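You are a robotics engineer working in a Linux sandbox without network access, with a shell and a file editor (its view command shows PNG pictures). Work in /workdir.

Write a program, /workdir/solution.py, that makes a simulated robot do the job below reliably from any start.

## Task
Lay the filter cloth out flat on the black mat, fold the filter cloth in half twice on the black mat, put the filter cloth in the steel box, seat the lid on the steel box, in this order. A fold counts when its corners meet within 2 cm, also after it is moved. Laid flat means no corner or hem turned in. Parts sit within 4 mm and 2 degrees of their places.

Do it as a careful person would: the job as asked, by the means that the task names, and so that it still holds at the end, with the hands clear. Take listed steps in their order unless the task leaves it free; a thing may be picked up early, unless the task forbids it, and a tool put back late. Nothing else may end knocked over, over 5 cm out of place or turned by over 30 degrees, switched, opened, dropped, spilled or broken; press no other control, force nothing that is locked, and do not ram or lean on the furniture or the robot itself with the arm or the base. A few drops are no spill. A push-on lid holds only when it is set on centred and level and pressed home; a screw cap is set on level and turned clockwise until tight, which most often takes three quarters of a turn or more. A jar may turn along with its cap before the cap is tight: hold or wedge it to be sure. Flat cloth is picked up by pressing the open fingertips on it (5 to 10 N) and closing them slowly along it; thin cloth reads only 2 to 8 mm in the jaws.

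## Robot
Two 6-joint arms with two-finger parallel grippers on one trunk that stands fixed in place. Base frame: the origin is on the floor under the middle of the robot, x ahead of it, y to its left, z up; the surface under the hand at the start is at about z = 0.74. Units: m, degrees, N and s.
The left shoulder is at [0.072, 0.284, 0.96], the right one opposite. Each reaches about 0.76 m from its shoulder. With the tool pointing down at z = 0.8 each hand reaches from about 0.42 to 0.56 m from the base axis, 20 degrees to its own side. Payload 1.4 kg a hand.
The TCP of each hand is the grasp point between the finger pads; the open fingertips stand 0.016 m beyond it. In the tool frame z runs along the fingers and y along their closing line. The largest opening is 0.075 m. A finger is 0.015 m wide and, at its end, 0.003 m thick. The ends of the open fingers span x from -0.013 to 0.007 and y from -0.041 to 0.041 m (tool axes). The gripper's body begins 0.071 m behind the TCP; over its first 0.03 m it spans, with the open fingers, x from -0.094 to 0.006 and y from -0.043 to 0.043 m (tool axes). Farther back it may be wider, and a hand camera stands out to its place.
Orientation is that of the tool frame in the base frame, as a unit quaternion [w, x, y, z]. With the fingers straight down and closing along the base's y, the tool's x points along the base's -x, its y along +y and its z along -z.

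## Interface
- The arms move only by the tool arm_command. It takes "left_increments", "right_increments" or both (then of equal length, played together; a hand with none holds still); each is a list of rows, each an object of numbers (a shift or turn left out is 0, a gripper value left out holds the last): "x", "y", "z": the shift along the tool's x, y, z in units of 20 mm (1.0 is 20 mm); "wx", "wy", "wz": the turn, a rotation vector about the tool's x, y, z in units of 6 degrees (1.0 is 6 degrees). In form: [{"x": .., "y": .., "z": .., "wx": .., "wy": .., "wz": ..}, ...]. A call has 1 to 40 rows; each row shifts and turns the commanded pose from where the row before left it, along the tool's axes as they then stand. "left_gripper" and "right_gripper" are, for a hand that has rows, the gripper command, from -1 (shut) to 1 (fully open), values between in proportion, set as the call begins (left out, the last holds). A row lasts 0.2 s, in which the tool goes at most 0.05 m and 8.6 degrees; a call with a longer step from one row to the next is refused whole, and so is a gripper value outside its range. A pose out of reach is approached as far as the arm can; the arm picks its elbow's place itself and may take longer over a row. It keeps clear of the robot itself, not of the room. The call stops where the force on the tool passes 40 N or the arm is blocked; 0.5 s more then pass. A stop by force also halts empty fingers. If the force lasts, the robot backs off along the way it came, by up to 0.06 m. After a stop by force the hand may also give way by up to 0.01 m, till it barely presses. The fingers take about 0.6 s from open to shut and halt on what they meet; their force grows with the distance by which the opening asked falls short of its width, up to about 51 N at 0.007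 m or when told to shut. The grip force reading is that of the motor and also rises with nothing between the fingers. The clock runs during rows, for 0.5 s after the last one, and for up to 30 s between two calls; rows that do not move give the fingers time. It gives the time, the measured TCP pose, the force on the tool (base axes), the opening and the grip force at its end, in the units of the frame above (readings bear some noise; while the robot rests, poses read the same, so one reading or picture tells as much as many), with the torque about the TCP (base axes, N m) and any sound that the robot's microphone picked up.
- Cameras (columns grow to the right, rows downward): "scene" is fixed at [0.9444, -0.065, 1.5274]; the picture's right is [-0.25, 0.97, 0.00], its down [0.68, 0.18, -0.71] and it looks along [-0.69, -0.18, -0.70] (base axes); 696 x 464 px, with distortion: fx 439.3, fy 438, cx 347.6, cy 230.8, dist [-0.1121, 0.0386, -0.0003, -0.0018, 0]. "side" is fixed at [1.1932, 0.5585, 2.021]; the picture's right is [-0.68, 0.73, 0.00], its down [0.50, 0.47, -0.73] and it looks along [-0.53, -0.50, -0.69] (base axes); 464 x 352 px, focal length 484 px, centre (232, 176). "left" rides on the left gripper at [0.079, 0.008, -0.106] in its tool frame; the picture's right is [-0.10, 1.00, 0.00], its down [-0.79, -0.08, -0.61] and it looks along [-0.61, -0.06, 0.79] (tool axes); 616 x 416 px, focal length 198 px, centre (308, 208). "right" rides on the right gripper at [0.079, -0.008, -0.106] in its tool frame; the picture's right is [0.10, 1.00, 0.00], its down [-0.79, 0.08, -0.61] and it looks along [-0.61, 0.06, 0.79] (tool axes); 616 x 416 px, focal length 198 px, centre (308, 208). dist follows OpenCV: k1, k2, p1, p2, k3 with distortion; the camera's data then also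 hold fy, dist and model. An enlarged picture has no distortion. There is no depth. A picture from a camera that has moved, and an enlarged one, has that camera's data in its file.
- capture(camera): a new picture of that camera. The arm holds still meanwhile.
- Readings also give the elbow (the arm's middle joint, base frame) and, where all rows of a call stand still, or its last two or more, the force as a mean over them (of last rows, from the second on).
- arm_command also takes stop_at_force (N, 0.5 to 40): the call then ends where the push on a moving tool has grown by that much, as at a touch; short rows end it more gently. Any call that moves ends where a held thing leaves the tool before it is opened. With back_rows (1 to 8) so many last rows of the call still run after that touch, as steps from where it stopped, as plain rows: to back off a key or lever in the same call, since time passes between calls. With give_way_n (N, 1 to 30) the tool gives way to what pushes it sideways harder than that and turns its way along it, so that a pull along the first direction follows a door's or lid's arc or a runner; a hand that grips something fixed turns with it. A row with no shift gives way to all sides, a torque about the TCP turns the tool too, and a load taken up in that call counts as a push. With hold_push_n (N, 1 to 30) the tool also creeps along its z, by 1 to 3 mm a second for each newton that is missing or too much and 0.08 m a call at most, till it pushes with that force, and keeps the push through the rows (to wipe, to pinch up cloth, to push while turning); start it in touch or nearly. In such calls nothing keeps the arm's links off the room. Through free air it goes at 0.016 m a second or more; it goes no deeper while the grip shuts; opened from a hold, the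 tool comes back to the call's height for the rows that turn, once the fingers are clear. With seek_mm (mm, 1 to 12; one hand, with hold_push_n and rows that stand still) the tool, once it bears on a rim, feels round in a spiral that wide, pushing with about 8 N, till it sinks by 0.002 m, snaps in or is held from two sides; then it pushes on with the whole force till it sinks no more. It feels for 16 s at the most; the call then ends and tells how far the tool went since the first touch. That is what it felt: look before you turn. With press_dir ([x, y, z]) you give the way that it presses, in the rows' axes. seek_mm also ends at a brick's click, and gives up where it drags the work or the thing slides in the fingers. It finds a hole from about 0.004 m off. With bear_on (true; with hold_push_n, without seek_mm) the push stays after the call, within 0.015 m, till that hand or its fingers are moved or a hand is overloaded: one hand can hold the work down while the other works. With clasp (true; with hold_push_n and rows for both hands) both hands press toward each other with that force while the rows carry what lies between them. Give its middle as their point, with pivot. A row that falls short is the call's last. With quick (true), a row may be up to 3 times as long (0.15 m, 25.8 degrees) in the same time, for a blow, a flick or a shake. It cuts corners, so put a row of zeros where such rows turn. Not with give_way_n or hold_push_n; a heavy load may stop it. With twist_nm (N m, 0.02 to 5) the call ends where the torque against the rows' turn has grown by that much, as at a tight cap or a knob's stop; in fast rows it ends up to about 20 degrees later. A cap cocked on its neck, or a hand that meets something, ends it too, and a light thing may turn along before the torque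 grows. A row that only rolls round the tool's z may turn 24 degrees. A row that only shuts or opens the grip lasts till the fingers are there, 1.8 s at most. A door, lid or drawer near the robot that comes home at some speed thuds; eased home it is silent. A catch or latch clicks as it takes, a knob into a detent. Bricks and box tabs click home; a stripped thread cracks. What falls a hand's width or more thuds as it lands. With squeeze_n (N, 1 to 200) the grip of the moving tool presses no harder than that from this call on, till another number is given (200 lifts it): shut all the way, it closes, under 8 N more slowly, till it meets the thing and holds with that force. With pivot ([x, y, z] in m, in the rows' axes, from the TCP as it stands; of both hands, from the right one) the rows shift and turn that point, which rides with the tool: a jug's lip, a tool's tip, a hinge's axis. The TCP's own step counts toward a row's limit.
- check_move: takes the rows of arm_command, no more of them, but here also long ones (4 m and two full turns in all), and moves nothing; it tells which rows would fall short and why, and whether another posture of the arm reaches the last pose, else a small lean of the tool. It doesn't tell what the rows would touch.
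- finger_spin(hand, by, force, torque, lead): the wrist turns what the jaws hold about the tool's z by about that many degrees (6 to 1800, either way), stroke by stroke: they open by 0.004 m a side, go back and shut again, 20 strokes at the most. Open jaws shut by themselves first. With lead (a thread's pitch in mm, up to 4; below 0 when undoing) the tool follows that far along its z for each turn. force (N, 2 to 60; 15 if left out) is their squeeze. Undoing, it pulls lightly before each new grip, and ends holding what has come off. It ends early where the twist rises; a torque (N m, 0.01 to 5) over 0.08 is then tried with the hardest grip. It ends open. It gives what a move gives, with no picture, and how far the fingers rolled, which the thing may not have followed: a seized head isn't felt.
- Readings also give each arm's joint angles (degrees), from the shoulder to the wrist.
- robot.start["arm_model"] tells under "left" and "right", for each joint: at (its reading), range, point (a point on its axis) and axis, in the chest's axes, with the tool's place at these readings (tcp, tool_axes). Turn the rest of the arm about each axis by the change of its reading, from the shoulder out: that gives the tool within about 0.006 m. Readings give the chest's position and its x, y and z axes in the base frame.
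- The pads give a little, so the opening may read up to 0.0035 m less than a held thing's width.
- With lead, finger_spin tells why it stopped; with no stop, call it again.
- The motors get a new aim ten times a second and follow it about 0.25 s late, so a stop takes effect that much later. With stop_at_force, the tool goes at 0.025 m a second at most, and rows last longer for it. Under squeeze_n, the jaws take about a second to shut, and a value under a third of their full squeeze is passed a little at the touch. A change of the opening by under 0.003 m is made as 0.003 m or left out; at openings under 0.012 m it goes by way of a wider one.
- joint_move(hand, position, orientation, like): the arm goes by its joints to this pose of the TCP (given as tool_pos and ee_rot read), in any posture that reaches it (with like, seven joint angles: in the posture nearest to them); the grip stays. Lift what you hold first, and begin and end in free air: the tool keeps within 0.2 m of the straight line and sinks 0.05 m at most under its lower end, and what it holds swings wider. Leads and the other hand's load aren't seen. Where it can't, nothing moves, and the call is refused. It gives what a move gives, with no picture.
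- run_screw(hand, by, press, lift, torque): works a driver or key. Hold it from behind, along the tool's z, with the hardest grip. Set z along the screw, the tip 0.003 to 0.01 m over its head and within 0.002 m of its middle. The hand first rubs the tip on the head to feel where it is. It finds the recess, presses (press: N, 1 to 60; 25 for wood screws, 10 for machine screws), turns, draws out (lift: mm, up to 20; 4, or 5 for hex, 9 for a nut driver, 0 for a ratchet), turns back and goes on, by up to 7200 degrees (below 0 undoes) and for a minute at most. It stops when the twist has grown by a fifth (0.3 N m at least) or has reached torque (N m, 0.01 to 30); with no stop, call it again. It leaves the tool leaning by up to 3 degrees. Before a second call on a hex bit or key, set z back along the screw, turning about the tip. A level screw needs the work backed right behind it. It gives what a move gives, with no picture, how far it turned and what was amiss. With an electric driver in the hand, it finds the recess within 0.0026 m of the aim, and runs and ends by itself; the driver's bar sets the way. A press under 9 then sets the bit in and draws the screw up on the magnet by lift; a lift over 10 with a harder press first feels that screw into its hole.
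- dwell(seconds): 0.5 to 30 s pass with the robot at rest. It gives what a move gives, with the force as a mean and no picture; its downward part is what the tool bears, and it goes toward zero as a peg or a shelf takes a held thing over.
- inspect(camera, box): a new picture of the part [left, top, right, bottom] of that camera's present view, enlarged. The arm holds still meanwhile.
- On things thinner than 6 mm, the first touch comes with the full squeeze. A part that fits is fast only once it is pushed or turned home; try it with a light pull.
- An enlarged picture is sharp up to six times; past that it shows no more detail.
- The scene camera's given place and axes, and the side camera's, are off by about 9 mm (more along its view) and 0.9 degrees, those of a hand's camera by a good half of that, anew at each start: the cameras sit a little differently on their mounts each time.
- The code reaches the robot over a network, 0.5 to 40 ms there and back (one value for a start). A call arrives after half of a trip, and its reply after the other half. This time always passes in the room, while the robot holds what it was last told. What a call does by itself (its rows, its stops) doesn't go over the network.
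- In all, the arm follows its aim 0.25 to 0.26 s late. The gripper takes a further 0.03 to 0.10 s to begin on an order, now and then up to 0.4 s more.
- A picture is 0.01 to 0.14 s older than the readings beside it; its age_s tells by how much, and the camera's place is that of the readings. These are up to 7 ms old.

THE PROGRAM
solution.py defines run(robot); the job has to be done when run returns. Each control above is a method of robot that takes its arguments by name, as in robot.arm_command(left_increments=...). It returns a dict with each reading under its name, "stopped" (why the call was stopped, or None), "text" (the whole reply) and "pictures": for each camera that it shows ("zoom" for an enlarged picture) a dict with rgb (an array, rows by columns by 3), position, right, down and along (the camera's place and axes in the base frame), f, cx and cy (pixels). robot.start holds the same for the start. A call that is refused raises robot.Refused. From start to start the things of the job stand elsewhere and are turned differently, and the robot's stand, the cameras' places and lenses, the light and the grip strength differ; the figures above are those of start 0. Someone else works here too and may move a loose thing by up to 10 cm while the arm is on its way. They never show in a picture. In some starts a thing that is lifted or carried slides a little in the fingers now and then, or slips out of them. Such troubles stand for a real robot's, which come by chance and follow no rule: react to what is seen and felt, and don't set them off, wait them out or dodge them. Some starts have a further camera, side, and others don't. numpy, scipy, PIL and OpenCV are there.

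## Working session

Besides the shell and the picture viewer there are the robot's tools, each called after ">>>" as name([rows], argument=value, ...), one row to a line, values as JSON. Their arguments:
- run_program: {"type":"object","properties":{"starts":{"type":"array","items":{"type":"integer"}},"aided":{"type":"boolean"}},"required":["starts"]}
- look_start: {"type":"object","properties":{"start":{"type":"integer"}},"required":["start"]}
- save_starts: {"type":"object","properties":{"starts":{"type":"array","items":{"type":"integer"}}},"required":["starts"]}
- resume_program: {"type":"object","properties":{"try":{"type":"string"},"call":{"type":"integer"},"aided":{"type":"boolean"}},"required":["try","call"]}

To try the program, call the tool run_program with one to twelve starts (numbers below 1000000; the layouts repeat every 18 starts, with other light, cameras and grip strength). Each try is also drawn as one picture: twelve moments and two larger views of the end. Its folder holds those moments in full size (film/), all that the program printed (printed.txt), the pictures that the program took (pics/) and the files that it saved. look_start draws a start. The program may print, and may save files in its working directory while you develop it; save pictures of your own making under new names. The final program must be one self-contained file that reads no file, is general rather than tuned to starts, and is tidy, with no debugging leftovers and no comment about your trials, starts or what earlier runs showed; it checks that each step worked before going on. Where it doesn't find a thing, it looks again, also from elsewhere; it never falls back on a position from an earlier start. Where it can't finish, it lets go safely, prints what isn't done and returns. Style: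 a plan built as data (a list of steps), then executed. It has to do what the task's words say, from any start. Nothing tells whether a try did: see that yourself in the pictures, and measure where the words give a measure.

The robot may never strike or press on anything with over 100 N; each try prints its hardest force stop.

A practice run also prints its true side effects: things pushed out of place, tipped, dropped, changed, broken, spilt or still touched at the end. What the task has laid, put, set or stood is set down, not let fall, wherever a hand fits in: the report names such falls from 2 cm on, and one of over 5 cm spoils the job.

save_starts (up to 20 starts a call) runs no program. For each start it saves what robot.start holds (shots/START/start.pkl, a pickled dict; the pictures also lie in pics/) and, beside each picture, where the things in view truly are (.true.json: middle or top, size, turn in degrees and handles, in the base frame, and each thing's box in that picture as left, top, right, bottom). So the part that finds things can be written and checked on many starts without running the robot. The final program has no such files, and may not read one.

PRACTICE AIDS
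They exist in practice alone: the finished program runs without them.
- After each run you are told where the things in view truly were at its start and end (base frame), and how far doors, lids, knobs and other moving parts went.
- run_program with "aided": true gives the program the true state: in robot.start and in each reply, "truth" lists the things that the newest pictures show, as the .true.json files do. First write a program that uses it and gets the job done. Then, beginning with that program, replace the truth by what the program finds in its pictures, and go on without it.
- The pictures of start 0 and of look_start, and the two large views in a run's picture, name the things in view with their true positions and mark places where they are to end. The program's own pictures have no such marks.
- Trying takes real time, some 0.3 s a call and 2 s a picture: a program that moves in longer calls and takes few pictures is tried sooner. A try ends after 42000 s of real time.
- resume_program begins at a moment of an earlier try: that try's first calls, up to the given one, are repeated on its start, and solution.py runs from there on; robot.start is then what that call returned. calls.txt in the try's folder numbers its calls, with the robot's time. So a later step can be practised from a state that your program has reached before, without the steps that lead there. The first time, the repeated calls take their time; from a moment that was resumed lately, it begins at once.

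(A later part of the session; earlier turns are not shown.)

```bash
cd /workdir && cat src/h_cloth_steps.py src/y_job.py src/z_run.py
```

```text
# ---------------------------------------------------------------- spreading

LAYING = ((0.3, 0.295, 85, -35), (0.2, 0.19, 70, -5), (0.11, 0.09, 45, 20), (0.05, 0.035, 20, 40), (0, 0.014, 0, 50))


class Site:
    """Where the cloth is to lie: its middle, and the way that leads from its near hem to its far one."""

    def __init__(self, middle, ahead):
        self.middle, self.ahead, self.left = np.array(middle), direction(ahead), left_of(direction(ahead))

    def xy(self, ahead, left=0.0):
        return self.middle + ahead * self.ahead + left * self.left


def choose_site(rig):
    near = max(-0.205, rig.left.foot[0] / 2 + rig.right.foot[0] / 2 + 0.245)
    return Site((near + CLOTH_SIDE / 2, 0.025), 0.0)


class Hold:
    """A corner in the jaws, and how the hand must turn to lay the cloth ahead of it on the site."""

    def __init__(self, scoop, toward, site):
        self.scoop, self.hand, self.hem = scoop, scoop.hand, scoop.hem(toward)
        self.yaw = heading(toward) - self.hem + wrap(heading(-side_of(self.hand) * site.left) - heading(toward))
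        self.flips = direction(heading(scoop.bisector) + self.yaw) @ site.ahead < 0

    def joints(self, tip, share, steep, bend, guess):
        """For the cloth turned so far to the site, falling away ahead so steeply and bent so at the fingertips."""
        over, bend = (np.pi - steep, -bend) if self.flips else (steep, bend)
        yaw = share * self.yaw
        return self.hand.reach(tip, self.scoop.carrying(self.hem, yaw, over, bend), guess,
                               np.r_[direction(self.hem + yaw), 0])

    def strain(self, site):
        """How far the wrist would fall short of keeping the hem untwisted."""
        lying = self.scoop.facing + self.yaw - self.flips * side_of(self.hand) * np.pi / 2
        hanging = lying + side_of(self.hand) * np.pi / 4
        rolls = [facing - self.hand.outward(site.xy(ahead, side_of(self.hand) * 0.14))
                 for facing, ahead in ((hanging, 0.2), (lying, -0.15))]
        return sum((max(abs(roll) - rad(112), 0) / rad(60)) ** 2 for roll in rolls)


def best_pair(rig, site, corners, limit):
    """The cheapest scoops of two corners, by the left hand and the right, that keep the arms apart."""
    choices = [[(s.cost + min(Hold(s, other.xy - corner.xy, site).strain(site), 2.5), s)
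                for s in scoop_options(hand, corner)]
               for hand, corner, other in zip(rig.hands, corners, corners[::-1])]
    pairs = sorted(((a + b, s, t) for a, s in choices[0] for b, t in choices[1]), key=lambda pair: pair[0])
    return next(((cost, [s, t]) for cost, s, t in pairs if cost < limit and gap_between(s.balls, t.balls) > 0.03),
                (np.inf, None))


def shunning(corner, shunned):
    return sum(cost for xy, cost in shunned if norm(corner.xy - xy) < 0.03)


def choose_hem(rig, site, outline, shunned):
    """Scoops for the two pointed places of the outline that most likely span a whole hem."""
    def corner_cost(corner):
        return min(corner.doubt, 12) / 4 + min(corner.blunt / 0.012, 1) + shunning(corner, shunned)

    pairs = [(corner_cost(a) + corner_cost(b) + abs(norm(a.xy - b.xy) - CLOTH_SIDE + 0.01) / 0.04
              + min(outline.bulge(a.xy, b.xy) / 0.03, 2), a, b)
             for a, b in permutations(outline.corners, 2)
             if norm(a.xy - b.xy) > 0.18 and unit(a.xy - b.xy) @ site.left > -0.35]
    best = (np.inf, None)
    for cost, *corners in sorted(pairs, key=lambda pair: pair[0]):
        extra, scoops = best_pair(rig, site, corners, 2 * (best[0] - cost)) if cost < best[0] else (0, None)
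        if scoops:
            best = (cost + extra / 2, scoops)
    note('hem cost', float(best[0]))
    return best[1]


def choose_corner(rig, outline, shunned):
    """A scoop, by the left hand if it can, of the place of the outline that is most likely a corner."""
    options = [(min(corner.doubt, 30) / 3 + scoop.cost + 4 * (hand is rig.right) + 2 * shunning(corner, shunned), scoop)
               for corner in outline.corners for hand in rig.hands for scoop in scoop_options(hand, corner)[:1]]
    return [min(options, key=lambda option: option[0])[1]] if options else None


def trail_out(rig, site, hand):
    """Hang the cloth by one corner and trail it over the mat, which brings its other corners out."""
    side = side_of(hand)
    start, end = site.xy(0.14, 0.02 - 0.17 * side), site.xy(-0.11, 0.03 + 0.16 * side)
    facing = hand.outward(site.middle)
    rise = [upright(hand, at((hand.tip[:2] + start) / 2, 0.28)), upright(hand, at(start, 0.46), facing)]
    fall = [upright(hand, at(start + share * (end - start), height), facing)
            for share, height in ((0.14, 0.39), (0.8, 0.09), (1, 0.012))]
    if rig.line({hand: rise}, speed=0.25) and rig.line({hand: fall}, speed=0.18):
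        let_go(rig, [hand], 0.03)


def hang_and_lay(rig, site, scoops):
    """Lift the cloth by two places, draw it taut, and lay it out by drawing it toward the robot."""
    left, right = rig.hands
    holds = [Hold(s, t.xy - s.xy, site) for s, t in (scoops, scoops[::-1])]
    middle, across = (left.tip + right.tip)[:2] / 2, (left.tip - right.tip)[:2]
    swing, span = wrap(heading(site.left) - heading(across)), norm(across)
    front = 0.01 - CLOTH_SIDE / 2
    top = site.xy(front + 0.34)

    def lead(stops, **options):
        routes = {hand: [hand.q] for hand in rig.hands}
        for xy, width, height, share, steep, bend in stops:
            way = direction(heading(across) + share * swing)
            for hold in holds:
                tip = at(xy + side_of(hold.hand) * width / 2 * way, height)
                routes[hold.hand].append(hold.joints(tip, share, steep(hold), bend(hold), routes[hold.hand][-1]))
        if not rig.line({hand: route[1:] for hand, route in routes.items()}, **options):
            raise Failed('a corner was lost on the way')

    def rising(share):
        return (lambda hold: np.pi / 2 * (2 - share if hold.flips else share),
                lambda hold: (1 - share) * np.pi / 2 * (-1 if hold.flips else 1) - share * rad(45))

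    def fixed(steep, bend):
        return lambda hold: rad(steep), lambda hold: rad(bend)

    lead([(middle + share ** 2 * (top - middle), max(0.96 * span, share * 0.2), 0.02 + 0.32 * share ** 0.7, share,
           *rising(share ** 0.6)) for share in (0.1, 0.25, 0.5, 0.75, 1)], speed=0.22)
    for _ in range(8):
        span = norm(left.tip - right.tip)
        lead([(top, span + 0.03, 0.34, 1, *rising(1))], speed=0.05)
        if norm(left.tip - right.tip) < span + 0.018:
            break
    span = norm(left.tip - right.tip)
    note('taut', float(span), 'flips', [h.flips for h in holds], [round(np.degrees(h.yaw)) for h in holds])
    aside = np.array([max(-0.13 - site.xy(front)[0], 0.02), 0.035]) * (span > CLOTH_SIDE + 0.035)
    lead([(site.xy(front + ahead) + aside * (1 - ahead / 0.3), span + 0.008, height, 1, *fixed(steep, bend))
          for ahead, height, steep, bend in LAYING], speed=0.16)
    stage('laid', scoops)


def flaw(outline, site):
    """How far the outline is from the whole square lying on the mat; under 1, no corner or hem is turned in."""
    quad = outline.quad(site.ahead)
    if quad is None:
        return np.inf
    sides = [(a.xy, b.xy) for a, b in zip(quad, quad[1:] + quad[:1])]
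    note('quad', 'sides', np.array([norm(a - b) for a, b in sides]), 'bulge', np.array([outline.bulge(a, b, 0.03) for a, b in sides]), 'blunt', np.array([c.blunt for c in quad]), 'angle', [round(np.degrees(c.angle)) for c in quad])
    return max([(1 - outline.area / CLOTH_SIDE ** 2) / 0.04]
               + [max(c.blunt / 0.009, (np.abs(c.xy) - MAT_HALF).max() / 0.008) for c in quad]
               + [max((CLOTH_SIDE - norm(a - b)) / 0.016, outline.bulge(a, b, 0.03) / 0.012) for a, b in sides])


def lies_flat(job):
    return flaw(job.cloth, job.site) < min(0.8 + 0.1 * job.tries[spread_cloth], 1.5)


def spread_cloth(job):
    """One round of spreading: lay the cloth out by a hem or, where none shows, trail it out by a corner."""
    rig, site, outline = job.rig, job.site, job.cloth
    if not len(outline.points):
        raise Failed('the cloth is not in view')
    heap = outline.area < 0.035 and np.ptp(outline.points, axis=0).max() < 0.27 or outline.middle[1] > 0.2
    stuck = job.lays >= 3 and outline.area < 0.9 * CLOTH_SIDE ** 2
    scoops = (not heap and not stuck and choose_hem(rig, site, outline, job.shunned)
              or choose_corner(rig, outline, job.shunned))
    if not scoops or job.misses >= 3:
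        hand, job.shunned, job.lays, job.misses = pinch_anywhere(rig, outline), [], 0, 0
        return hand and trail_out(rig, site, hand)
    made = take(rig, scoops, 0.035)
    if not made:
        job.shunned, job.misses = job.shunned + [(scoop.xy, 3.0) for scoop in scoops], job.misses + 1
    elif len(made) == 2:
        job.shunned, job.lays, job.misses = [], job.lays + 1, 0
        hang_and_lay(rig, site, made)
        job.shunned = [(hand.tip[:2], 1.0) for hand in rig.hands]
        let_go(rig, rig.hands)
    else:
        trail_out(rig, site, made[0].hand)
        job.shunned, job.lays, job.misses = [], 0, 0


# ---------------------------------------------------------------- folding

End = namedtuple('End', 'xy inward')
HANG_HEIGHT = 0.178
TRAILING = ((0.235, 0.168, -5, 45), (0.195, 0.147, -5, 40), (0.14, 0.125, -5, 40), (0.08, 0.08, -5, 45),
            (0.025, 0.03, 0, 48), (0, 0.012, 0, 50))


def line_ends(job, along):
    """The two ends of the printed line that halves the cloth and runs about that way, the one behind first."""
    middle, _, angle = cv2.minAreaRect(np.float32(job.cloth.points))
    along = direction(heading(along) + wrap(rad(angle) - heading(along), np.pi / 2))
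    half = np.ptp(job.cloth.points @ along) / 2
    places = [printed_line(job.views, middle - half * way, way, (0.02, 0.06), LAYER, 0.025) for way in (along, -along)]
    if any(xy is None for xy in places):
        raise Failed('the line to fold on does not show')
    along = unit(places[1] - places[0])
    return [End(job.cloth.crossing(xy, along), way) for xy, way in zip(places, (along, -along))]


def pinch_line(rig, hand, end, ahead, tilt):
    """Pinch the cloth up at this end of the line, the fingers pointing ahead by this tilt at least."""
    options = [pinch for pinch in scoop_options(hand, end, 1, (tilt,), (90,), LinePinch) if direction(pinch.facing) @ ahead > 0]
    made = options and take(rig, options, 0.015)
    if not made:
        raise Failed('the line cannot be taken')
    return made[0]


def lead_line(rig, grips, way, stops, speed):
    """Lead the pinches through stops that give each its place, its height and how far it points against the way."""
    routes = {grip.hand: [grip.hand.q] for grip in grips}
    for stop in stops:
        for grip, (xy, height, trailing) in zip(grips, stop):
            axes = tipped(way, rad(trailing)) @ about_z(wrap(heading(way) - heading(grip.inward), np.pi)) @ grip.axes
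            routes[grip.hand].append(grip.hand.reach(at(xy, height), axes, routes[grip.hand][-1], np.r_[left_of(way), 0]))
    if not rig.line({hand: route[1:] for hand, route in routes.items()}, speed) or min(hand.width for hand in routes) < HOLDING:
        raise Failed('the cloth was lost on the way')


def folding_place(job):
    """Where the middle of the cloth is to lie once folded: ahead between the arms, and clear of the box."""
    site, between = job.site, (job.rig.left.foot + job.rig.right.foot)[:2] / 2
    clear = np.clip(0.333 - (between - job.box.middle) @ site.left, 0, 0.05)
    return site.xy(-0.003, (between - site.middle) @ site.left + clear)


def fold_once(job):
    """Lift the cloth by its middle line, so that both halves hang from it, and lay them down on one side."""
    rig, ahead = job.rig, job.site.ahead
    near_end, far_end = line_ends(job, ahead)
    place = folding_place(job)
    far_hand = min(rig.hands, key=lambda hand: norm(far_end.xy - hand.foot[:2]) + 2 * norm(place - hand.foot[:2]))
    way = side_of(far_hand) * job.site.left
    far = pinch_line(rig, far_hand, far_end, ahead, 36)
    lead_line(rig, [far], way, [[(far.pinch, 0.018, 40)]], 0.1)
    grips = [pinch_line(rig, rig.other(far_hand), near_end, ahead, 6), far]
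    start = np.array([grip.pinch for grip in grips])
    end = place + CLOTH_SIDE / 4 * way
    halves = np.outer([-0.5, 0.5], ahead)
    top = end - TRAILING[0][0] * way + norm(start[1] - start[0]) * halves
    lead_line(rig, grips, way, [zip(start + share * (top - start), [rise * HANG_HEIGHT] * 2, (-12, 42))
                                for share, rise in ((0.05, 0.4), (0.25, 0.8), (0.5, 1), (0.9, 1))], 0.16)
    lead_line(rig, grips, way, [zip(top + 0.02 * halves, [TRAILING[0][1]] * 2, TRAILING[0][2:])], 0.05)
    span = (far.hand.tip - grips[0].hand.tip)[:2] @ ahead + 0.004
    note('  span', np.array([norm(start[1] - start[0]), span]))
    stage('hanging', grips, 0.17)
    lead_line(rig, grips, way, [zip(end - back * way + span * halves, [height] * 2, trailing)
                                for back, height, *trailing in TRAILING[1:]], 0.12)
    stage('laid', grips, 0.17)
    let_go(rig, rig.hands)


FOLD_ARC = ((0.03, 0.09), (0.11, 0.22), (0.3, 0.35), (0.5, 0.39), (0.68, 0.33), (0.83, 0.2), (0.95, 0.06), (1, 0))


def fold_route(scoop, other, goal, arc=FOLD_ARC):
    """Joint angles that carry a scooped corner over onto the goal, and how badly the arm manages that."""
    hand, hem = scoop.hand, scoop.hem(other.xy - scoop.xy)
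    along = direction(hem)
    held = scoop.pinch - scoop.xy - 0.004 * scoop.inward
    start, end = scoop.xy + held, goal - held + 2 * (held @ along) * along
    route, strain = [scoop.q], 0.0
    for share, rise in arc:
        tip = at(start + share * (end - start), 0.015 + rise * norm(end - start))
        over = np.pi - 2 * np.arctan2(rise, share)
        relief = turn([0, scoop.tilt * (0.35 * np.sin(over) + 0.3 * over / np.pi), 0])
        axes = scoop.carrying(hem, 0, over, np.pi / 2 - over * 135 / 180) @ relief
        route.append(hand.reach(tip, axes, route[-1], np.r_[along, 0]))
        place, actual = hand.pose(route[-1])
        strain = max(strain, norm(place - tip) / 0.002 + norm((axes.T - actual.T) @ np.r_[along, 0]) / 0.3)
    return route[1:], strain + norm(turn_vector(axes.T @ actual)) / rad(30)


def plan_fold(rig, corners, goals):
    """The cost and the scoops, by the left hand and the right, that best carry the corners onto the goals."""
    choices = []
    for hand, corner, other, goal in zip(rig.hands, corners, corners[::-1], goals):
        choices.append([])
        for scoop in scoop_options(hand, corner, 2, (0, 24), (0, 15, -15))[:6]:
            route, strain = fold_route(scoop, other, goal, FOLD_ARC[1::2])
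            stops = np.array([scoop.pose(HOVER), scoop.q] + route)
            between = interp1d(range(len(stops)), stops, axis=0)(np.linspace(0, len(stops) - 1, 2 * len(stops) - 1))
            choices[-1].append((scoop.cost + strain, scoop, [hand.balls(q) for q in between]))
    plans = [(a + b + max(0.03 - min(map(gap_between, left_balls, right_balls)), 0) / 0.005, [s, t])
             for a, s, left_balls in choices[0] for b, t, right_balls in choices[1]]
    return min(plans, key=lambda plan: plan[0], default=(np.inf, None))


def fold_again(job):
    """Scoop up the two far corners and carry them over onto the near ones."""
    rig = job.rig
    near_left, far_left, far_right, near_right = job.cloth.quad(job.site.ahead)
    goals = (near_left.xy, near_right.xy)
    cost, scoops = plan_fold(rig, (far_left, far_right), goals)
    note('fold plan', float(cost), *goals)
    scoops = scoops and take(rig, scoops, 0.02)
    if not scoops:
        raise Failed('the corners cannot be taken')
    routes = {s.hand: fold_route(s, t, goal)[0] for s, t, goal in zip(scoops, scoops[::-1], goals)}
    for part in (slice(0, 2), slice(2, 6), slice(6, None)):
        if not rig.line({hand: route[part] for hand, route in routes.items()}, speed=0.12):
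            raise Failed('a corner was lost on the way')
        stage_fold(part.start, scoops)
    rig.settle(rig.hands)
    stage_fold('end', scoops)
    let_go(rig, rig.hands)


def has_shape(outline, short, long):
    """Whether the outline fills a rectangle with these sides; a flap that is off makes it wider or leaves it gaps."""
    if not len(outline.points):
        return False
    sides = sorted(cv2.minAreaRect(np.float32(outline.points))[1])
    note('shape', np.array(sides), 'fill', outline.area / (short * long))
    return sides[0] < short + VARIANT['wide'] and sides[1] < long + VARIANT['long'] and outline.area > VARIANT['fill'] * short * long


def folded_once(job):
    return has_shape(job.cloth, CLOTH_SIDE / 2, CLOTH_SIDE) and job.cloth.quad(job.site.ahead) is not None


def folded_twice(job):
    return has_shape(job.cloth, CLOTH_SIDE / 2, CLOTH_SIDE / 2)


# ---------------------------------------------------------------- the job

TIME_LIMIT = 1800
MAT_FOCUS, STEEL_FOCUS = np.array([-0.02, 0.04]), np.array([0.05, -0.3])
VANTAGES = np.array([[0.0, -0.12], [0.05, -0.3], [0.2, -0.2], [-0.1, -0.35]])


class Job:
    """The robot, and the things as they were last seen."""

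    def __init__(self, rig):
        self.rig, self.site, self.tries = rig, choose_site(rig), Counter()
        self.cloth = self.box = self.lid = self.carried = None
        self.views, self.shunned, self.lays, self.misses = [], [], 0, 0

    def track(self, views):
        """Follow the lid and the box in these views, search for them where they have moved, and keep clear of them."""
        lid, box = self.lid, self.box
        self.lid = lid = lid and lid.half and fit_lid(views, lid) or find_lid(views) or lid
        if lid and lid.height < BOX_RIM:
            self.box = box = box and fit_box(hide(views, lid), box) or find_box(views, lid) or box
        if lid and box:
            self.rig.obstacles.update(box=Square(box.middle, box.yaw, BOX_HALF + 0.0015, BOX_RIM),
                                      lid=Square(lid.middle, lid.yaw, LID_HALF, lid.height),
                                      knob=Square(lid.middle, 0.0, KNOB_RADIUS, lid.height + KNOB_TOP))
            stage_things(self)

    def look(self, focus):
        """Stand back, and see the things with all cameras, closely round the focus."""
        rig = self.rig
        rig.travel({hand: watch_pose(hand, focus) for hand in rig.hands})
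        hands = [rig.look(hand.name) for hand in rig.hands]
        steel = rig.fixed_views([at(STEEL_FOCUS)], 0.28)
        self.views = hands + (steel if focus is STEEL_FOCUS else rig.fixed_views([at(focus)], 0.25))
        self.cloth = cloth_outline(self.views)
        stage(f'area {self.cloth.area:.4f}')
        self.track(steel + hands)


def steel_found(job):
    return job.box is not None and job.lid is not None


def find_steel(job):
    """Look closely for the box and the lid, each time from elsewhere."""
    rig, place = job.rig, VANTAGES[job.tries[find_steel] % len(VANTAGES)]
    rig.travel({hand: watch_pose(hand, place) for hand in rig.hands})
    job.track(rig.close_views(rig.hands, [at(STEEL_FOCUS)], 0.28))


Step = namedtuple('Step', 'name act check focus tries fall_back')
PLAN = (
    Step('find the box and the lid', find_steel, steel_found, np.array([-0.06, 0.2]), 5, 0),
    Step('make room for the cloth', park_lid, lid_aside, np.array([-0.06, 0.2]), 4, 0),
    Step('lay the cloth out flat', spread_cloth, lies_flat, MAT_FOCUS, 30, 0),
    Step('fold the cloth in half', fold_once, folded_once, MAT_FOCUS, 8, 1),
    Step('fold the cloth in half again', fold_again, folded_twice, MAT_FOCUS, 6, 2),
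    Step('put the cloth in the box', box_cloth, boxed, STEEL_FOCUS, 5, 3),
    Step('seat the lid on the box', seat_lid, seated, STEEL_FOCUS, 8, 0),
)


def free_hands(job):
    """Set down whatever the hands still hold."""
    rig, carried, job.carried = job.rig, job.carried, None
    if carried and carried.hand.opening == 0 and carried.held():
        with suppress(Failed):
            carried.set_down(rig, parking_place(job))
    if carried and carried.hand.opening == 0:
        leave_knob(rig)
    put_down(rig)


def execute(job, plan):
    """Try each step until its check holds, going back where earlier work has come undone; the steps left."""
    done = 0
    while done < len(plan):
        step = plan[done]
        if step.check(job):
            done += 1
        elif step.fall_back and not plan[done - 1].check(job):
            done -= step.fall_back
        elif job.tries[step.act] >= step.tries or job.rig.time > TIME_LIMIT:
            break
        else:
            job.tries[step.act] += 1
            note('####', step.name, job.tries[step.act])
            try:
                step.act(job)
            except (Failed, job.rig.robot.Refused) as trouble:
                print(f'{step.name}: {trouble}')
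            free_hands(job)
            job.look(step.focus)
    return plan[done:]


def run(robot):
    left = PLAN
    try:
        rig = Rig(robot, start_survey(robot))
        learn_arms(rig)
        left = execute(Job(rig), PLAN)
    except (Failed, robot.Refused) as trouble:
        print(trouble)
    print('Not done: ' + '; '.join(step.name for step in left) if left else 'Done.')
```

```bash
cd /workdir && cat src/f_cloth_vision.py dev/x17.py dev/xc.py dev/xl.py dev/harness.py
```

```text
# ---------------------------------------------------------------- seeing the cloth

TABLE_GRID = Grid((-0.30, -0.47), (0.37, 0.50), 0.001)


def disc(radius):
    return cv2.getStructuringElement(cv2.MORPH_ELLIPSE, (2 * radius + 1,) * 2)


def largest_patch(mask):
    """The outline of the mask's largest patch as (row, column) cells, and the patch with its holes filled."""
    outlines = cv2.findContours(np.uint8(mask), cv2.RETR_EXTERNAL, cv2.CHAIN_APPROX_NONE)[0]
    filled = np.zeros(mask.shape, np.uint8)
    if not outlines:
        return np.zeros((0, 2)), filled > 0
    outline = max(outlines, key=cv2.contourArea)
    return outline[:, 0, ::-1], cv2.drawContours(filled, [outline], 0, 1, -1) > 0


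def table_pixels(view):
    """Where the view shows the table top or what lies on it."""
    rows, columns = view.rgb.shape[:2]
    pixels = np.stack(np.meshgrid(np.arange(2, columns, 4), np.arange(2, rows, 4)), -1)
    xy = view.on_plane(pixels)[..., :2]
    on_table = (xy @ SIDE_NORMALS[:, :2].T < TABLE_SIDES + [-0.005, 0.03, 0.03, 0]).all(-1)
    return cv2.resize(np.uint8(on_table), (columns, rows), interpolation=cv2.INTER_NEAREST) > 0


def cloth_pixels(view):
    """Where the view shows the cloth: bright, and of a hue that no blend of wood and grey has."""
    logs = np.log(cv2.GaussianBlur(view.rgb.astype(np.float32), (0, 0), 2.0) + 4)
    tint = logs[..., :2] - logs[..., 1:] - view.white
    hue, light = tint[..., 1] - 1.47 * tint[..., 0], view.logs[..., 1]
    usable = table_pixels(view) & (view.rgb[..., 2] < 246)
    plain = usable & (hue < 0.055)
    if plain.sum() > 2000:
        hue = hue - np.median(hue[plain])
    hued = usable & (hue > 0.045) & (tint[..., 1] > 0.08) & ((view.rgb[..., 0] < 248) | (tint[..., 1] < 0.25))
    sure = cv2.erode(np.uint8(hued), disc(4)) > 0
    if sure.sum() < 30:
        return np.zeros(light.shape, bool)
    level = np.percentile(light[sure], 60)
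    dark = plain & (light < level - 0.5) & view.grey() & ~view.hidden
    floor = np.median(light[dark]) + 0.2 if dark.sum() > 2000 else level - 0.7
    core = cv2.morphologyEx(np.uint8(hued & (light > floor)), cv2.MORPH_OPEN, disc(2))
    rim = ((cv2.dilate(core, disc(3)) > 0) & (light > np.maximum(cv2.dilate(light, disc(3)) - 0.42, floor))
           & (view.tint()[..., 0] < 0.14) & (tint[..., 1] > 0.09))
    mask = np.uint8(rim | (cv2.erode(core, disc(3)) > 0))
    return cv2.medianBlur(cv2.morphologyEx(mask, cv2.MORPH_CLOSE, disc(2)), 3) > 0


class Outline:
    """The cloth's outline on the mat's plane, as points a millimetre apart, counter-clockwise."""

    def __init__(self, mask):
        cells, self.mask = largest_patch(mask)
        self.area = self.mask.sum() * TABLE_GRID.step ** 2
        self.points = np.zeros((0, 2))
        if self.area > 5e-4:
            xy = gaussian_filter1d(TABLE_GRID.place(cells), 1.0, axis=0, mode='wrap')
            xy = xy if cv2.contourArea(np.float32(xy), True) > 0 else xy[::-1]
            along = np.r_[0, np.cumsum(norm(np.diff(xy, axis=0), axis=1))]
            self.points = np.stack([np.interp(np.arange(0, along[-1], 0.001), along, c) for c in xy.T], 1)
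            self.middle = TABLE_GRID.place(np.argwhere(self.mask).mean(0))

    def peaks(self, arm, widest):
        """Where the outline, taken at this scale, turns left most sharply."""
        if len(self.points) < 4 * arm:
            return []
        ahead, behind = (unit(np.roll(self.points, -k, 0) - self.points) for k in (arm, -arm))
        angles = np.arctan2((left_of(ahead) * behind).sum(1), (ahead * behind).sum(1)) % (2 * np.pi)
        return np.flatnonzero((angles == minimum_filter1d(angles, arm, mode='wrap')) & (angles < widest))

    @cached_property
    def corners(self):
        """The pointed places of the outline, and the square corners whose tips stand up or are turned in."""
        pointed = [Corner(np.roll(self.points, -k, 0), 4, 32, 0.001) for k in self.peaks(22, rad(135))]
        cropped = [Corner(np.roll(self.points, -k, 0), 26, 70, 0.016) for k in self.peaks(55, rad(120))]
        corners = []
        for corner in sorted(pointed + [c for c in cropped if c.doubt < 6 and c.blunt > 0.003], key=lambda c: c.doubt):
            if all(norm(corner.xy - other.xy) > 0.028 for other in corners):
                corners.append(corner)
        return corners

    def nearest(self, xy):
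        return int(norm(self.points - xy, axis=1).argmin())

    def crossing(self, xy, along):
        """The place nearest to xy where the outline crosses the line through it."""
        aside = np.abs((self.points - xy) @ left_of(along))
        return self.points[(norm(self.points - xy, axis=1) + 10 * aside).argmin()]

    def bulge(self, start, end, skip=0.0):
        """How far the outline strays from the straight line between two of its places, the shorter way round."""
        first, last = sorted((self.nearest(start), self.nearest(end)))
        arc = min(self.points[first:last + 1], np.vstack([self.points[last:], self.points[:first + 1]]), key=len)
        middle = np.minimum(norm(arc - start, axis=1), norm(arc - end, axis=1)) >= skip
        return np.abs((arc[middle] - start) @ left_of(unit(end - start))).max(initial=0)

    def quad(self, ahead):
        """The corners near-left, far-left, far-right and near-right of a four-cornered outline, else None."""
        if len(self.corners) < 4:
            return None
        ways = [a * ahead + b * left_of(ahead) for a, b in ((-1, 1), (1, 1), (1, -1), (-1, -1))]
        quad = [max(self.corners, key=lambda corner: corner.xy @ way) for way in ways]
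        return quad if len(set(quad)) == 4 else None


class Corner:
    """A corner of an outline that starts there: where its sides meet, how much of its tip is missing, how sure it is."""

    def __init__(self, points, first, last, missing):
        sides, anchors, wobble = [], [], 0
        for stretch in (points[first:last], points[-first:-last:-1]):
            anchor, way = stretch.mean(0), np.linalg.svd(stretch - stretch.mean(0))[2][0]
            wobble = max(wobble, np.abs((stretch - anchor) @ left_of(way)).max())
            sides.append(way * np.sign(way @ (stretch[-1] - stretch[0])))
            anchors.append(anchor)
        steps = np.linalg.lstsq(np.transpose([sides[0], -sides[1]]), anchors[1] - anchors[0], rcond=None)[0]
        crossing = anchors[0] + steps[0] * sides[0]
        self.inward = unit(sides[0] + sides[1])
        self.blunt = max(((np.vstack([points[:last], points[-last:]]) - crossing) @ self.inward).min(), 0)
        self.xy = crossing if self.blunt < missing + 0.003 else points[0]
        self.angle = np.arccos(np.clip(sides[0] @ sides[1], -1, 1))
        self.doubt = (((self.angle - np.pi / 2) / rad(12)) ** 2 + (max(self.blunt - missing, 0) / 0.0015) ** 2
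                      + (wobble / 0.0015) ** 2 + missing / 0.008)


def cloth_outline(views):
    """The outline of what some view shows as cloth and no view shows as bare."""
    cloth, bare = False, False
    for view in views:
        pixels, light = cloth_pixels(view), view.logs[..., 1]
        pale = ~pixels & ~view.wood() & (light > (np.median(light[pixels]) - 0.3 if pixels.any() else np.inf))
        unknown = view.hidden | (cv2.dilate(cv2.erode(np.uint8(pale), disc(2)), disc(4)) > 0)
        shown = np.uint8(TABLE_GRID.draw(view, pixels, MAT_Z + 0.001) > 0.5)
        filled = largest_patch(cv2.morphologyEx(shown, cv2.MORPH_CLOSE, disc(9)))[1]
        cloth, bare = cloth | filled, bare | (TABLE_GRID.draw(view, ~unknown, MAT_Z + 0.001) > 0.9) & ~filled
    return Outline(cv2.morphologyEx(np.uint8(cloth & ~bare), cv2.MORPH_OPEN, disc(1)))


def printed_line(views, xy, along, stretch, height, reach):
    """The point abreast of xy on the line that is printed along this stretch from it; None if none shows."""
    across = np.arange(-reach - 0.006, reach + 0.006, 0.0005)
    spots = xy + np.linspace(*stretch, 17)[:, None, None] * along + across[:, None] * left_of(along)
    offsets = []
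    for view in views:
        pixels = view.project(np.dstack([spots, np.full(spots.shape[:2], MAT_Z + height)]))
        if view.inside(pixels).all() and not view.sample(np.uint8(view.hidden), pixels).any():
            blue = gaussian_filter1d(view.sample(view.logs[..., 2] - view.logs[..., 0], pixels).mean(0), 2)
            dip = np.minimum(blue[:-24], blue[24:]) - blue[12:-12]
            offsets += [across[12 + dip.argmax()]] if dip.max() > 0.012 else []
    return xy + np.median(offsets) * left_of(along) if offsets else None
def stage_fold(tag,scoops):
    rig=SPY[0].rig; snap(rig,tag,np.mean([s.hand.tip for s in scoops],0)*[1,1,0]+[0,0,MAT_Z+.03],.2,[s.hand for s in scoops])
def experiment(spy,rig,resumed):
    global TIME_LIMIT
    TIME_LIMIT=215
    n=layout(spy); rng=np.random.default_rng(n)
    VARIANT.update(step=lambda s: rng.choice({1:(.62,1,1.4),2:(.87,1.07),4:(1,)}[s.layers])); note(n)
    learn_arms(rig); job=Job(rig)
    if execute(job,PLAN[:2]+(PLAN[2]._replace(check=flat_truth),)): return
    if not attempt(job,'fold the cloth in half',fold_once,MAT_FOCUS) and not (flat_truth(job) and attempt(job,'fold the cloth in half',fold_once,MAT_FOCUS)): return
    note('folded_once',folded_once(job))
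    if not attempt(job,'fold the cloth in half again',fold_again,MAT_FOCUS): return
    note('folded_twice',folded_twice(job))
    attempt(job,'put the cloth in the box',box_cloth,STEEL_FOCUS); note('boxed',boxed(job))
def flat_truth(job):
    t=fresh_truth('filter cloth'); C=to_mat(SPY[0],t['own_corners']); D=np.sort([norm(C[i]-C[j]) for i in range(4) for j in range(i)])
    note('flaw',float(flaw(job.cloth,job.site)))
    return t['lies_open']>=.97 and D[0]>.3 and job.cloth.quad(job.site.ahead) is not None
def attempt(job,name,act,focus,look=True):
    note('####',name,1); ok=True
    try: act(job)
    except (Failed,job.rig.robot.Refused) as e: print(f'{name}: {e}'); ok=False
    if look or not ok: free_hands(job); job.look(focus)
    return ok
def corners_now():
    return to_mat(SPY[0],fresh_truth('filter cloth')['own_corners'])-[0,0,MAT_Z]
def snap(rig,tag,point,margin=.12,hands=()):
    n=SPY[0].n+1; rig.fixed_views([point],margin)
    for h in hands: rig.glance(h)
    C=corners_now(); note('  snap',tag,f'pic{n}',C,'D',np.sort([norm(C[i]-C[j]) for i in range(4) for j in range(i)]),'tips',*[h.tip-[0,0,MAT_Z] for h in rig.hands],'w',[round(h.width*1e4) for h in rig.hands])
def resumed_job(spy,rig,focus=MAT_FOCUS):
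    job=Job(rig); job.box=true_square(spy,'steel box',BOX_HALF,BOX_RIM); job.lid=true_lid(); job.lid.half=LID_HALF; job.lid.height=max(job.lid.height,.008)
    hands=[rig.look(h.name) for h in rig.hands]; steel=rig.fixed_views([at(STEEL_FOCUS)],0.28)
    job.views=hands+rig.fixed_views([at(focus)],.25); job.cloth=cloth_outline(job.views); job.track(steel+hands)
    return job
LIDS=np.array([[0.263, -0.644], [0.659, -0.388], [0.683, -0.403], [0.705, -0.352], [0.706, -0.343], [0.647, -0.348], [0.618, -0.231], [0.623, -0.29], [0.678, -0.251], [0.73, -0.211], [0.639, -0.254], [0.581, -0.254], [0.667, -0.355], [0.643, -0.302], [0.608, -0.395], [0.644, -0.39], [0.686, -0.363], [0.642, -0.254]])
def layout(spy):
    t=spy.thing('steel lid'); return int(norm(LIDS-t['centre'][:2],axis=1).argmin())
def last_truth(spy,name):
    return next((t for e in spy.log[::-1] for t in e['reply'].get('truth') or [] if t['name']==name),None) or next(t for t in spy.start['truth'] if t['name']==name)
def true_square(spy,name,half=.103,height=.048):
    t=last_truth(spy,name); return Square(to_mat(spy,t['centre']),rad(t['yaw']-spy.mat['yaw']),half,height)
VARIANT=dict(wide=.03,long=.035,fill=.8,step=lambda s:1.0)
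def fresh_truth(name):
    spy=SPY[0]
    for cam in (None,'scene','left','right'):
        if cam: spy.capture(camera=cam)
        for e in spy.log[::-1]:
            if e['name'] not in('capture','inspect'): break
            t=next((t for t in e['reply'].get('truth') or [] if t['name']==name),None)
            if t: return t
    return last_truth(spy,name)
def dq(s,T): return 'None' if s is None else f'{((s.middle-T.middle)*1e3).round(1)} {np.degrees(wrap(s.yaw-T.yaw,np.pi/2)):.1f}d z{(s.height-T.height)*1e3:.1f} sl{np.degrees(s.slope).round(1)}'
def true_lid():
    spy=SPY[0]; t=fresh_truth('steel lid'); s=Square(to_mat(spy,t['centre']),rad(t['yaw']-spy.mat['yaw']),.105,t['centre'][2]-.801+.0515); s.t=t; return s
def stage_lid(tag,a,b=None,aim=None):
    spy=SPY[0]
    if not spy.truth: return note('  ',tag,a.middle,None if b is None else dq(b,a))
    T=true_lid(); B=true_square(spy,'steel box'); B.height=.0515
    note('  ',tag,'| true-box',dq(T,B).split(' sl')[0],'tilt',T.t['tilt'],'| thought',dq(a,T),*(['| aim',aim-B.middle,'box',B.middle] if aim is not None else ['| seen',dq(b,T)]))
def stage_box(tag,b):
    if SPY[0].truth: note('  ',tag,dq(b,true_square(SPY[0],'steel box')))
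    else: note('  ',tag,b and b.middle)
def stage_things(job):
    spy=SPY[0]
    if not spy.truth: return note('   things',job.lid.middle,job.lid.height,job.box.middle)
    L=true_lid(); B=true_square(spy,'steel box')
    if max(norm(job.lid.middle-L.middle),norm(job.box.middle-B.middle),abs(job.lid.height-L.height))>.003 or not job.lid.half: note('   THINGS lid',dq(job.lid,L),job.lid.half,'box',dq(job.box,B))
def print(*a): note('PRINT',*a)


# ================= dev harness
import pickle, time, base64, zlib, builtins
np.set_printoptions(precision=3, suppress=True, linewidth=200)
def pack(sv):
    d = dict(sv.__dict__); d['fixed'] = {k: {**v, 'rgb': v['rgb'].shape} for k, v in d['fixed'].items()}
    return pickle.dumps(d)
def unpack(b):
    sv = Survey.__new__(Survey); sv.__dict__.update(pickle.loads(b))
    sv.fixed = {k: {**v, 'rgb': np.zeros(v['rgb'], np.uint8)} for k, v in sv.fixed.items()}
    return sv
class Spy:
    def __init__(s, robot, n=0):
        s.robot, s.start, s.Refused, s.n, s.log, s.rig, s.extra, s.truth, s.t = robot, robot.start, robot.Refused, n, [], None, None, robot.start.get('truth'), 0
        s.states = {}
    def __getattr__(s, name):
        f = getattr(s.robot, name)
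        def g(**k):
            if s.rig is not None:
                s.states[s.n] = dict(survey=pack(s.rig.survey), hands=[dict(aim=s.aims[i], goal=h.goal, load=s.loads[i], opening=h.opening) for i, h in enumerate(s.rig.hands)])
            r = f(**k); s.n += 1; s.t = r.get('time_s', s.t)
            if s.rig is not None: s.aims = [h.aim.copy() for h in s.rig.hands]; s.loads = [h.load.copy() for h in s.rig.hands]
            if r.get('truth'): s.truth = r['truth']
            s.log.append(dict(n=s.n, name=name, args=k, reply=dict(r), x=None if s.rig is None else s.rig.survey.x.copy(), aims=getattr(s, 'aims', None)))
            if name == 'arm_command':
                odd = [l for l in r['text'].split('\n') if not l.startswith(('left_', 'right_', 'chest', 'time_s', 'truth', 'stops so far')) and 'joints allow' not in l]
                if odd: note('!!', ' '.join(odd)[:130])
            return r
        return g
    def attach(s, rig):
        s.rig = rig; s.aims = [h.aim.copy() for h in rig.hands]; s.loads = [h.load.copy() for h in rig.hands]
    def thing(s, name):
        return next((t for t in s.truth if t['name'] == name), None)
    def save(s):
        if s.rig is not None:
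            s.states[s.n] = dict(survey=pack(s.rig.survey), hands=[dict(aim=h.aim, goal=h.goal, load=h.load, opening=h.opening) for h in s.rig.hands])
        for e in s.log:
            for p in e['reply'].get('pictures', {}).values():
                if not isinstance(p['rgb'], bytes): p['rgb'] = cv2.imencode('.jpg', p['rgb'][:, :, ::-1], [cv2.IMWRITE_JPEG_QUALITY, 97, cv2.IMWRITE_JPEG_SAMPLING_FACTOR, cv2.IMWRITE_JPEG_SAMPLING_FACTOR_444])[1].tobytes()
        pickle.dump(dict(log=s.log, states=s.states, start=s.start, extra=dict(mat=s.mat, more=s.extra)), open('log.pkl', 'wb'))
def dev_rig(robot):
    if RESUME is None:
        spy = Spy(robot); survey = start_survey(spy); rig = Rig(spy, survey); spy.attach(rig)
        spy.mat = spy.thing('black mat') if spy.truth else None
        return spy, rig, False
    R = pickle.loads(zlib.decompress(base64.b64decode(RESUME)))
    def off(r): return abs(r[2]['time_s'] - robot.start.get('time_s', r[2]['time_s'])) + norm(np.subtract(r[2]['right_tool_pos'], robot.start.get('right_tool_pos', r[2]['right_tool_pos'])))
    n, st, start = min(R, key=off)
    spy = Spy(robot, n); survey = unpack(st['survey'])
    spy.start = {**start, **{k: v for k, v in robot.start.items()}, 'truth': start['truth']}; spy.mat = start.get('mat'); spy.truth = start['truth']
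    rig = Rig(spy, survey)
    for h, d in zip(rig.hands, st['hands']): h.__dict__.update(d)
    spy.attach(rig)
    return spy, rig, True
def to_mat(spy, p):
    m = spy.mat; p = np.array(p, float)
    return (p - [m['top'][0], m['top'][1], 0]) @ about_z(rad(m['yaw'] + 90))
SPY = []
def note(*a):
    with open('notes.txt', 'a') as f: builtins.print(f'[{SPY[0].n} {SPY[0].t:.0f}s]' if SPY else '', *[(x * 1e3).round().astype(int).tolist() if isinstance(x, np.ndarray) else f'{x:.3f}' if isinstance(x, float) else x for x in a], file=f)
def say(spy, *a): note(*a)
def stage(tag, scoops=None, margin=None):
    spy = SPY[0]; rig = spy.rig; n0 = spy.n
    if scoops:
        if margin: rig.fixed_views([s.hand.tip for s in scoops], margin)
        elif spy.truth: [spy.inspect(camera=s.hand.name,box=[238,140,378,234]) for s in scoops]
    T = next((t for e in spy.log[::-1][:(spy.n - n0 if scoops else 7)] for t in e['reply'].get('truth') or [] if t['name'] == 'filter cloth'), None)
    if T is None: return note('==', tag, *[f'w{s.hand.width * 1e4:.0f}' for s in scoops or []])
    C = to_mat(spy, T['own_corners'])
    if not scoops: return note('==', tag, 'open', T['lies_open'], 'top', T['top_z'], C - [0, 0, MAT_Z], 'D', np.sort([norm(C[i] - C[j]) for i in range(4) for j in range(i)]))
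    if margin:
        a, b = [s.hand.tip for s in scoops]; u = unit(np.r_[(a - b)[:2], 0]); F = np.array([np.cross(u, UP), u, UP]).T; m = (a + b) / 2
        L = (C - [m[0], m[1], MAT_Z]) @ F
        return note('  ', tag, 'tips z', np.array([a[2], b[2]]) - MAT_Z, 'span', norm(a - b), 'w', [round(s.hand.width * 1e4) for s in scoops], 'corners(fwd,left,z)', L[np.lexsort((L[:, 0], L[:, 1] < 0))], 'D', np.sort([norm(C[i] - C[j]) for i in range(4) for j in range(i)]))
    out = []
    for s in scoops:
        t, A = s.hand.pose(); k = np.argsort(norm(C - t, axis=1))[:s.layers]
        out += [f'{s.hand.name[0]} w{s.hand.width * 1e4:.0f} z{(t[2] - MAT_Z) * 1e3:.0f} pinch {(s.pinch - s.xy) @ s.inward * 1e3:.0f} tool', (C[k] - t) @ A]
    note('  ', tag, *out)
def run(robot):
    spy, rig, resumed = dev_rig(robot); SPY[:] = [spy]
    try: experiment(spy, rig, resumed)
    except Exception:
        import traceback; note(traceback.format_exc())
    spy.save()
```

```bash
cd /workdir && for r in $(ls runs | grep ^026); do echo "== $r"; awk '/fold the cloth in half again/{p=1} p' runs/$r/notes.txt | grep -E "press|swept|held|miss" | cut -c1-260; done
```

```text
== 026_start1
[148 193s]  miss [-2, -3] [1, 3]
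[148 193s] press l [166. 147.] in -109 face -19 tilt 22 z1 off -2,-3 F10 step 3.2 | press r [196. -13.] in 135 face 45 tilt 30 z3 off 1,3 F10 step 2.6 |
[149 196s]   swept w25 lag 13 z1.9 w25 lag 7 z2.7
[152 198s]    held l w25 z6 pinch 19 tool [[-7, 0, -4], [-28, -9, -1]] r w25 z13 pinch 25 tool [[-65, 78, 46], [-57, 98, 55]]
[187 230s]  miss [5, 4]
[190 234s]  miss [0, 0]
[190 234s] press r [16. 64.] in 178 face 88 tilt 0 z1 off 0,-0 F10 step 6.0 |
[191 238s]   swept w31 lag 19 z2.0
[193 239s]    held r w31 z25 pinch 21 tool [[-58, 92, 44], [-46, 112, 85], [-43, 116, 86], [-41, 138, 79]]
== 026_start10
[178 229s]  miss [2, -7] [1, 4]
[178 229s] press l [175. 102.] in -134 face -44 tilt 26 z2 off 2,-7 F7 step 3.2 | press r [185. -57.] in 138 face 48 tilt 38 z5 off 1,4 F8 step 2.6 |
[179 233s]   swept w18 lag 10 z1.9 w25 lag 4 z5.7
[182 234s]    held l w18 z13 pinch 22 tool [[-70, -90, 58], [-64, -92, 65]] r w23 z7 pinch 28 tool [[6, 4, -12], [15, 4, -8]]
== 026_start12
[155 199s]  miss [5, -6] [0, 4]
[158 203s]  miss [-2, -1]
[158 203s] press l [144. 106.] in -137 face -47 tilt 30 z1 off -2,-1 F10 step 3.2 | press r [142. -54.] in 135 face 45 tilt 30 z3 off 0,4 F7 step 2.6 |
[159 207s]   swept w18 lag 9 z0.6 w22 lag 9 z3.9
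[162 208s]    held l w18 z14 pinch 23 tool [[-66, -90, 63], [-80, -91, 46]] r w21 z17 pinch 23 tool [[8, 1, -2], [-6, 1, -19]]
[195 234s]  miss [2, 2]
[195 234s] press r [-23.  19.] in 179 face 89 tilt 4 z1 off 2,2 F8 step 6.0 |
[197 239s]   swept w101 lag 27 z2.3
[199 241s]    held r w98 z26 pinch 13 tool [[72, 110, 20], [77, 126, 27], [69, 141, 38], [78, 140, 24]]
== 026_start13
[186 233s]  miss [-1, -5] [0, 6]
[186 233s] press l [132.  90.] in -136 face -46 tilt 32 z3 off -1,-5 F8 step 2.6 | press r [136. -68.] in 135 face 45 tilt 28 z1 off -0,6 F10 step 3.2 |
[187 236s]   swept w30 lag 6 z4.2 w18 lag 12 z1.0
[190 237s]    held l w30 z8 pinch 26 tool [[0, 1, -1], [6, 0, -10]] r w18 z2 pinch 20 tool [[-72, 90, 55], [-73, 100, 53]]
[225 265s]  miss [1, 4]
[225 265s] press r [-35.  15.] in -179 face 91 tilt 0 z-1 off 1,4 F6 step 6.0 |
[226 269s]   swept w39 lag 16 z-0.1
[228 270s]    held r w36 z11 pinch 24 tool [[-71, 96, 56], [-85, 86, 62], [-64, 99, 70], [-82, 97, 74]]
== 026_start14
[158 213s]  miss [3, -4] [-2, 10]
[161 217s]  miss [-2, 1]
[161 217s] press l [203. 136.] in -139 face -49 tilt 32 z1 off 3,-5 F9 step 2.6 | press r [203. -17.] in 135 face 45 tilt 32 z3 off -2,1 F9 step 3.2 |
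[162 221s]   swept w21 lag 4 z1.5 w21 lag 4 z4.1
[165 223s]    held l w21 z5 pinch 28 tool [[8, 0, -12], [-9, 0, -15]] r w21 z17 pinch 28 tool [[-58, 84, 52], [-50, 95, 63]]
[200 250s]  miss [5, 7]
[203 252s]  miss [8, 14]
[203 252s] press r [33. 65.] in 176 face 86 tilt 4 z127 off 8,14 F1 step 6.0 |
[204 255s]   swept w0 lag 12 z138.8
[206 256s]    held r w0 z152 pinch 28 tool [[-57, 107, 170], [-56, 114, 176], [-48, 121, 175], [-54, 131, 177]]
[214 266s]  miss [32, 14]
[217 272s]  miss [10, -4]
[217 272s] press r [33. 65.] in 176 face 86 tilt 8 z1 off 10,-4 F26 step 8.4 |
[218 276s]   swept w0 lag 26 z-0.8
[220 277s]    held r w0 z3 pinch 14 tool [[-50, 93, 94], [-36, 119, 99], [-29, 127, 98], [-32, 135, 104]]
[228 290s]  miss [39, 0]
[231 296s]  miss [25, 1]
[231 296s] press r [24. 66.] in 176 face 86 tilt 0 z1 off 25,1 F24 step 4.2 |
[232 300s]   swept w0 lag 9 z-4.1
[234 301s]    held r w0 z0 pinch 31 tool [[-84, 70, 26], [-73, 91, 35], [-66, 101, 37], [-74, 110, 41]]
== 026_start15
[228 298s]  miss [4, -5] [4, 5]
[231 303s]  miss [-2, 3]
[231 303s] press l [153. 140.] in -133 face -43 tilt 30 z0 off 4,-5 F9 step 3.2 | press r [155. -22.] in 132 face 42 tilt 30 z1 off -2,3 F6 step 3.2 |
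[232 307s]   swept w18 lag 10 z1.0 w20 lag 5 z1.9
[235 309s]    held l w15 z33 pinch 22 tool [[1, -3, -4], [20, 4, 15]] r w20 z30 pinch 27 tool [[-59, 94, 52], [-46, 95, 76]]
[270 338s]  miss [1, 3]
[270 338s] press r [-6. 73.] in -179 face 91 tilt 8 z1 off 1,3 F8 step 6.0 |
[271 342s]   swept w48 lag 7 z3.7
[273 343s]    held r w48 z18 pinch 33 tool [[33, 6, -43], [-76, 47, 65], [-32, 106, 77], [-36, 127, 87]]
== 026_start17
== 026_start2
[142 184s]  miss [0, -4] [-1, 5]
[142 184s] press l [129. 136.] in -138 face -48 tilt 42 z5 off 0,-4 F9 step 2.6 | press r [110. -14.] in 123 face 33 tilt 34 z4 off -1,5 F9 step 2.6 |
[143 187s]   swept w0 lag 19 z4.7 w24 lag 8 z4.5
[144 189s] !! stopped in row 3 (left hand): the held thing left the tool; the commanded pose is now the measured one
[146 189s]    held l w0 z15 pinch 13 tool [[10, 12, 7], [18, 1, -9]] r w24 z10 pinch 24 tool [[-56, 87, 70], [-48, 103, 59]]
[154 199s]  miss [1, -4]
[154 199s] press l [106. 122.] in -138 face -48 tilt 38 z6 off 1,-4 F10 step 4.5 |
[155 202s]   swept w24 lag 17 z5.7
[157 204s]    held l w24 z11 pinch 15 tool [[0, 2, 7], [4, 19, -10]]
[192 236s]  miss [3, 3]
[192 236s] press r [-65.  73.] in 178 face 88 tilt 10 z3 off 3,3 F10 step 6.0 |
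[193 240s]   swept w44 lag 7 z6.7
[195 242s]    held r w44 z16 pinch 33 tool [[40, -34, -26], [-51, 71, 78], [-21, 100, 73], [-11, 129, 86]]
== 026_start4
[159 201s]  miss [0, -6] [4, 5]
[159 201s] press l [109. 143.] in -135 face -45 tilt 32 z-1 off 0,-6 F10 step 2.6 | press r [114. -16.] in 135 face 45 tilt 34 z3 off 4,5 F9 step 2.6 |
[160 204s]   swept w20 lag 11 z-0.0 w23 lag 6 z3.2
[163 206s]    held l w20 z63 pinch 21 tool [[21, -10, -11], [54, 18, 34]] r w23 z13 pinch 26 tool [[-85, 99, 22], [-68, 86, 82]]
[197 233s]  miss [0, 0]
[197 233s] press r [-58.  81.] in 175 face 85 tilt 10 z1 off -0,0 F9 step 6.0 |
[199 237s]   swept w65 lag 12 z3.3
[201 239s]    held r w32 z17 pinch 28 tool [[6, 3, 0], [-77, 50, 82], [-12, 117, 78], [-20, 129, 89]]
== 026_start5
[158 196s]  miss [2, -1] [6, 9]
[161 200s]  miss [2, 1]
[161 200s] press l [131. 110.] in -134 face -44 tilt 28 z3 off 1,-1 F9 step 2.6 | press r [133. -49.] in 135 face 45 tilt 34 z3 off 2,1 F10 step 3.2 |
[162 204s]   swept w21 lag 7 z2.9 w17 lag 10 z2.7
[165 206s]    held l w21 z16 pinch 25 tool [[-60, -85, 66], [-70, -89, 76]] r w17 z5 pinch 22 tool [[2, 2, 0], [6, -11, -2]]
[198 232s]  miss [0, -2]
[198 232s] press r [-41.  31.] in -179 face 91 tilt 8 z1 off -0,-2 F5 step 6.0 |
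[200 237s]   swept w108 lag 25 z2.4
[202 238s]    held r w40 z-0 pinch 15 tool [[-30, -1, -32], [70, 106, -8], [76, 127, 8], [74, 132, 15]]
== 026_start7
[169 229s]  miss [2, -8] [1, 5]
[172 233s]  miss [4, -1]
[172 233s] press l [186. 102.] in -136 face -46 tilt 28 z2 off 4,-1 F8 step 2.6 | press r [184. -63.] in 130 face 40 tilt 32 z3 off 1,5 F8 step 2.6 |
[173 236s]   swept w21 lag 4 z3.1 w19 lag 5 z3.2
[176 237s]    held l w21 z5 pinch 28 tool [[-76, -90, 47], [-72, -85, 62]] r w19 z6 pinch 27 tool [[5, -6, 2], [-1, 1, -12]]
[210 264s]  miss [2, 4]
[210 264s] press r [19. 11.] in 179 face 89 tilt 12 z2 off 2,4 F6 step 6.0 |
[212 269s]   swept w101 lag 19 z3.6
[214 271s]    held r w32 z15 pinch 21 tool [[-23, 4, 11], [63, 114, 34], [83, 116, 12], [81, 128, 27]]
== 026_start8
```

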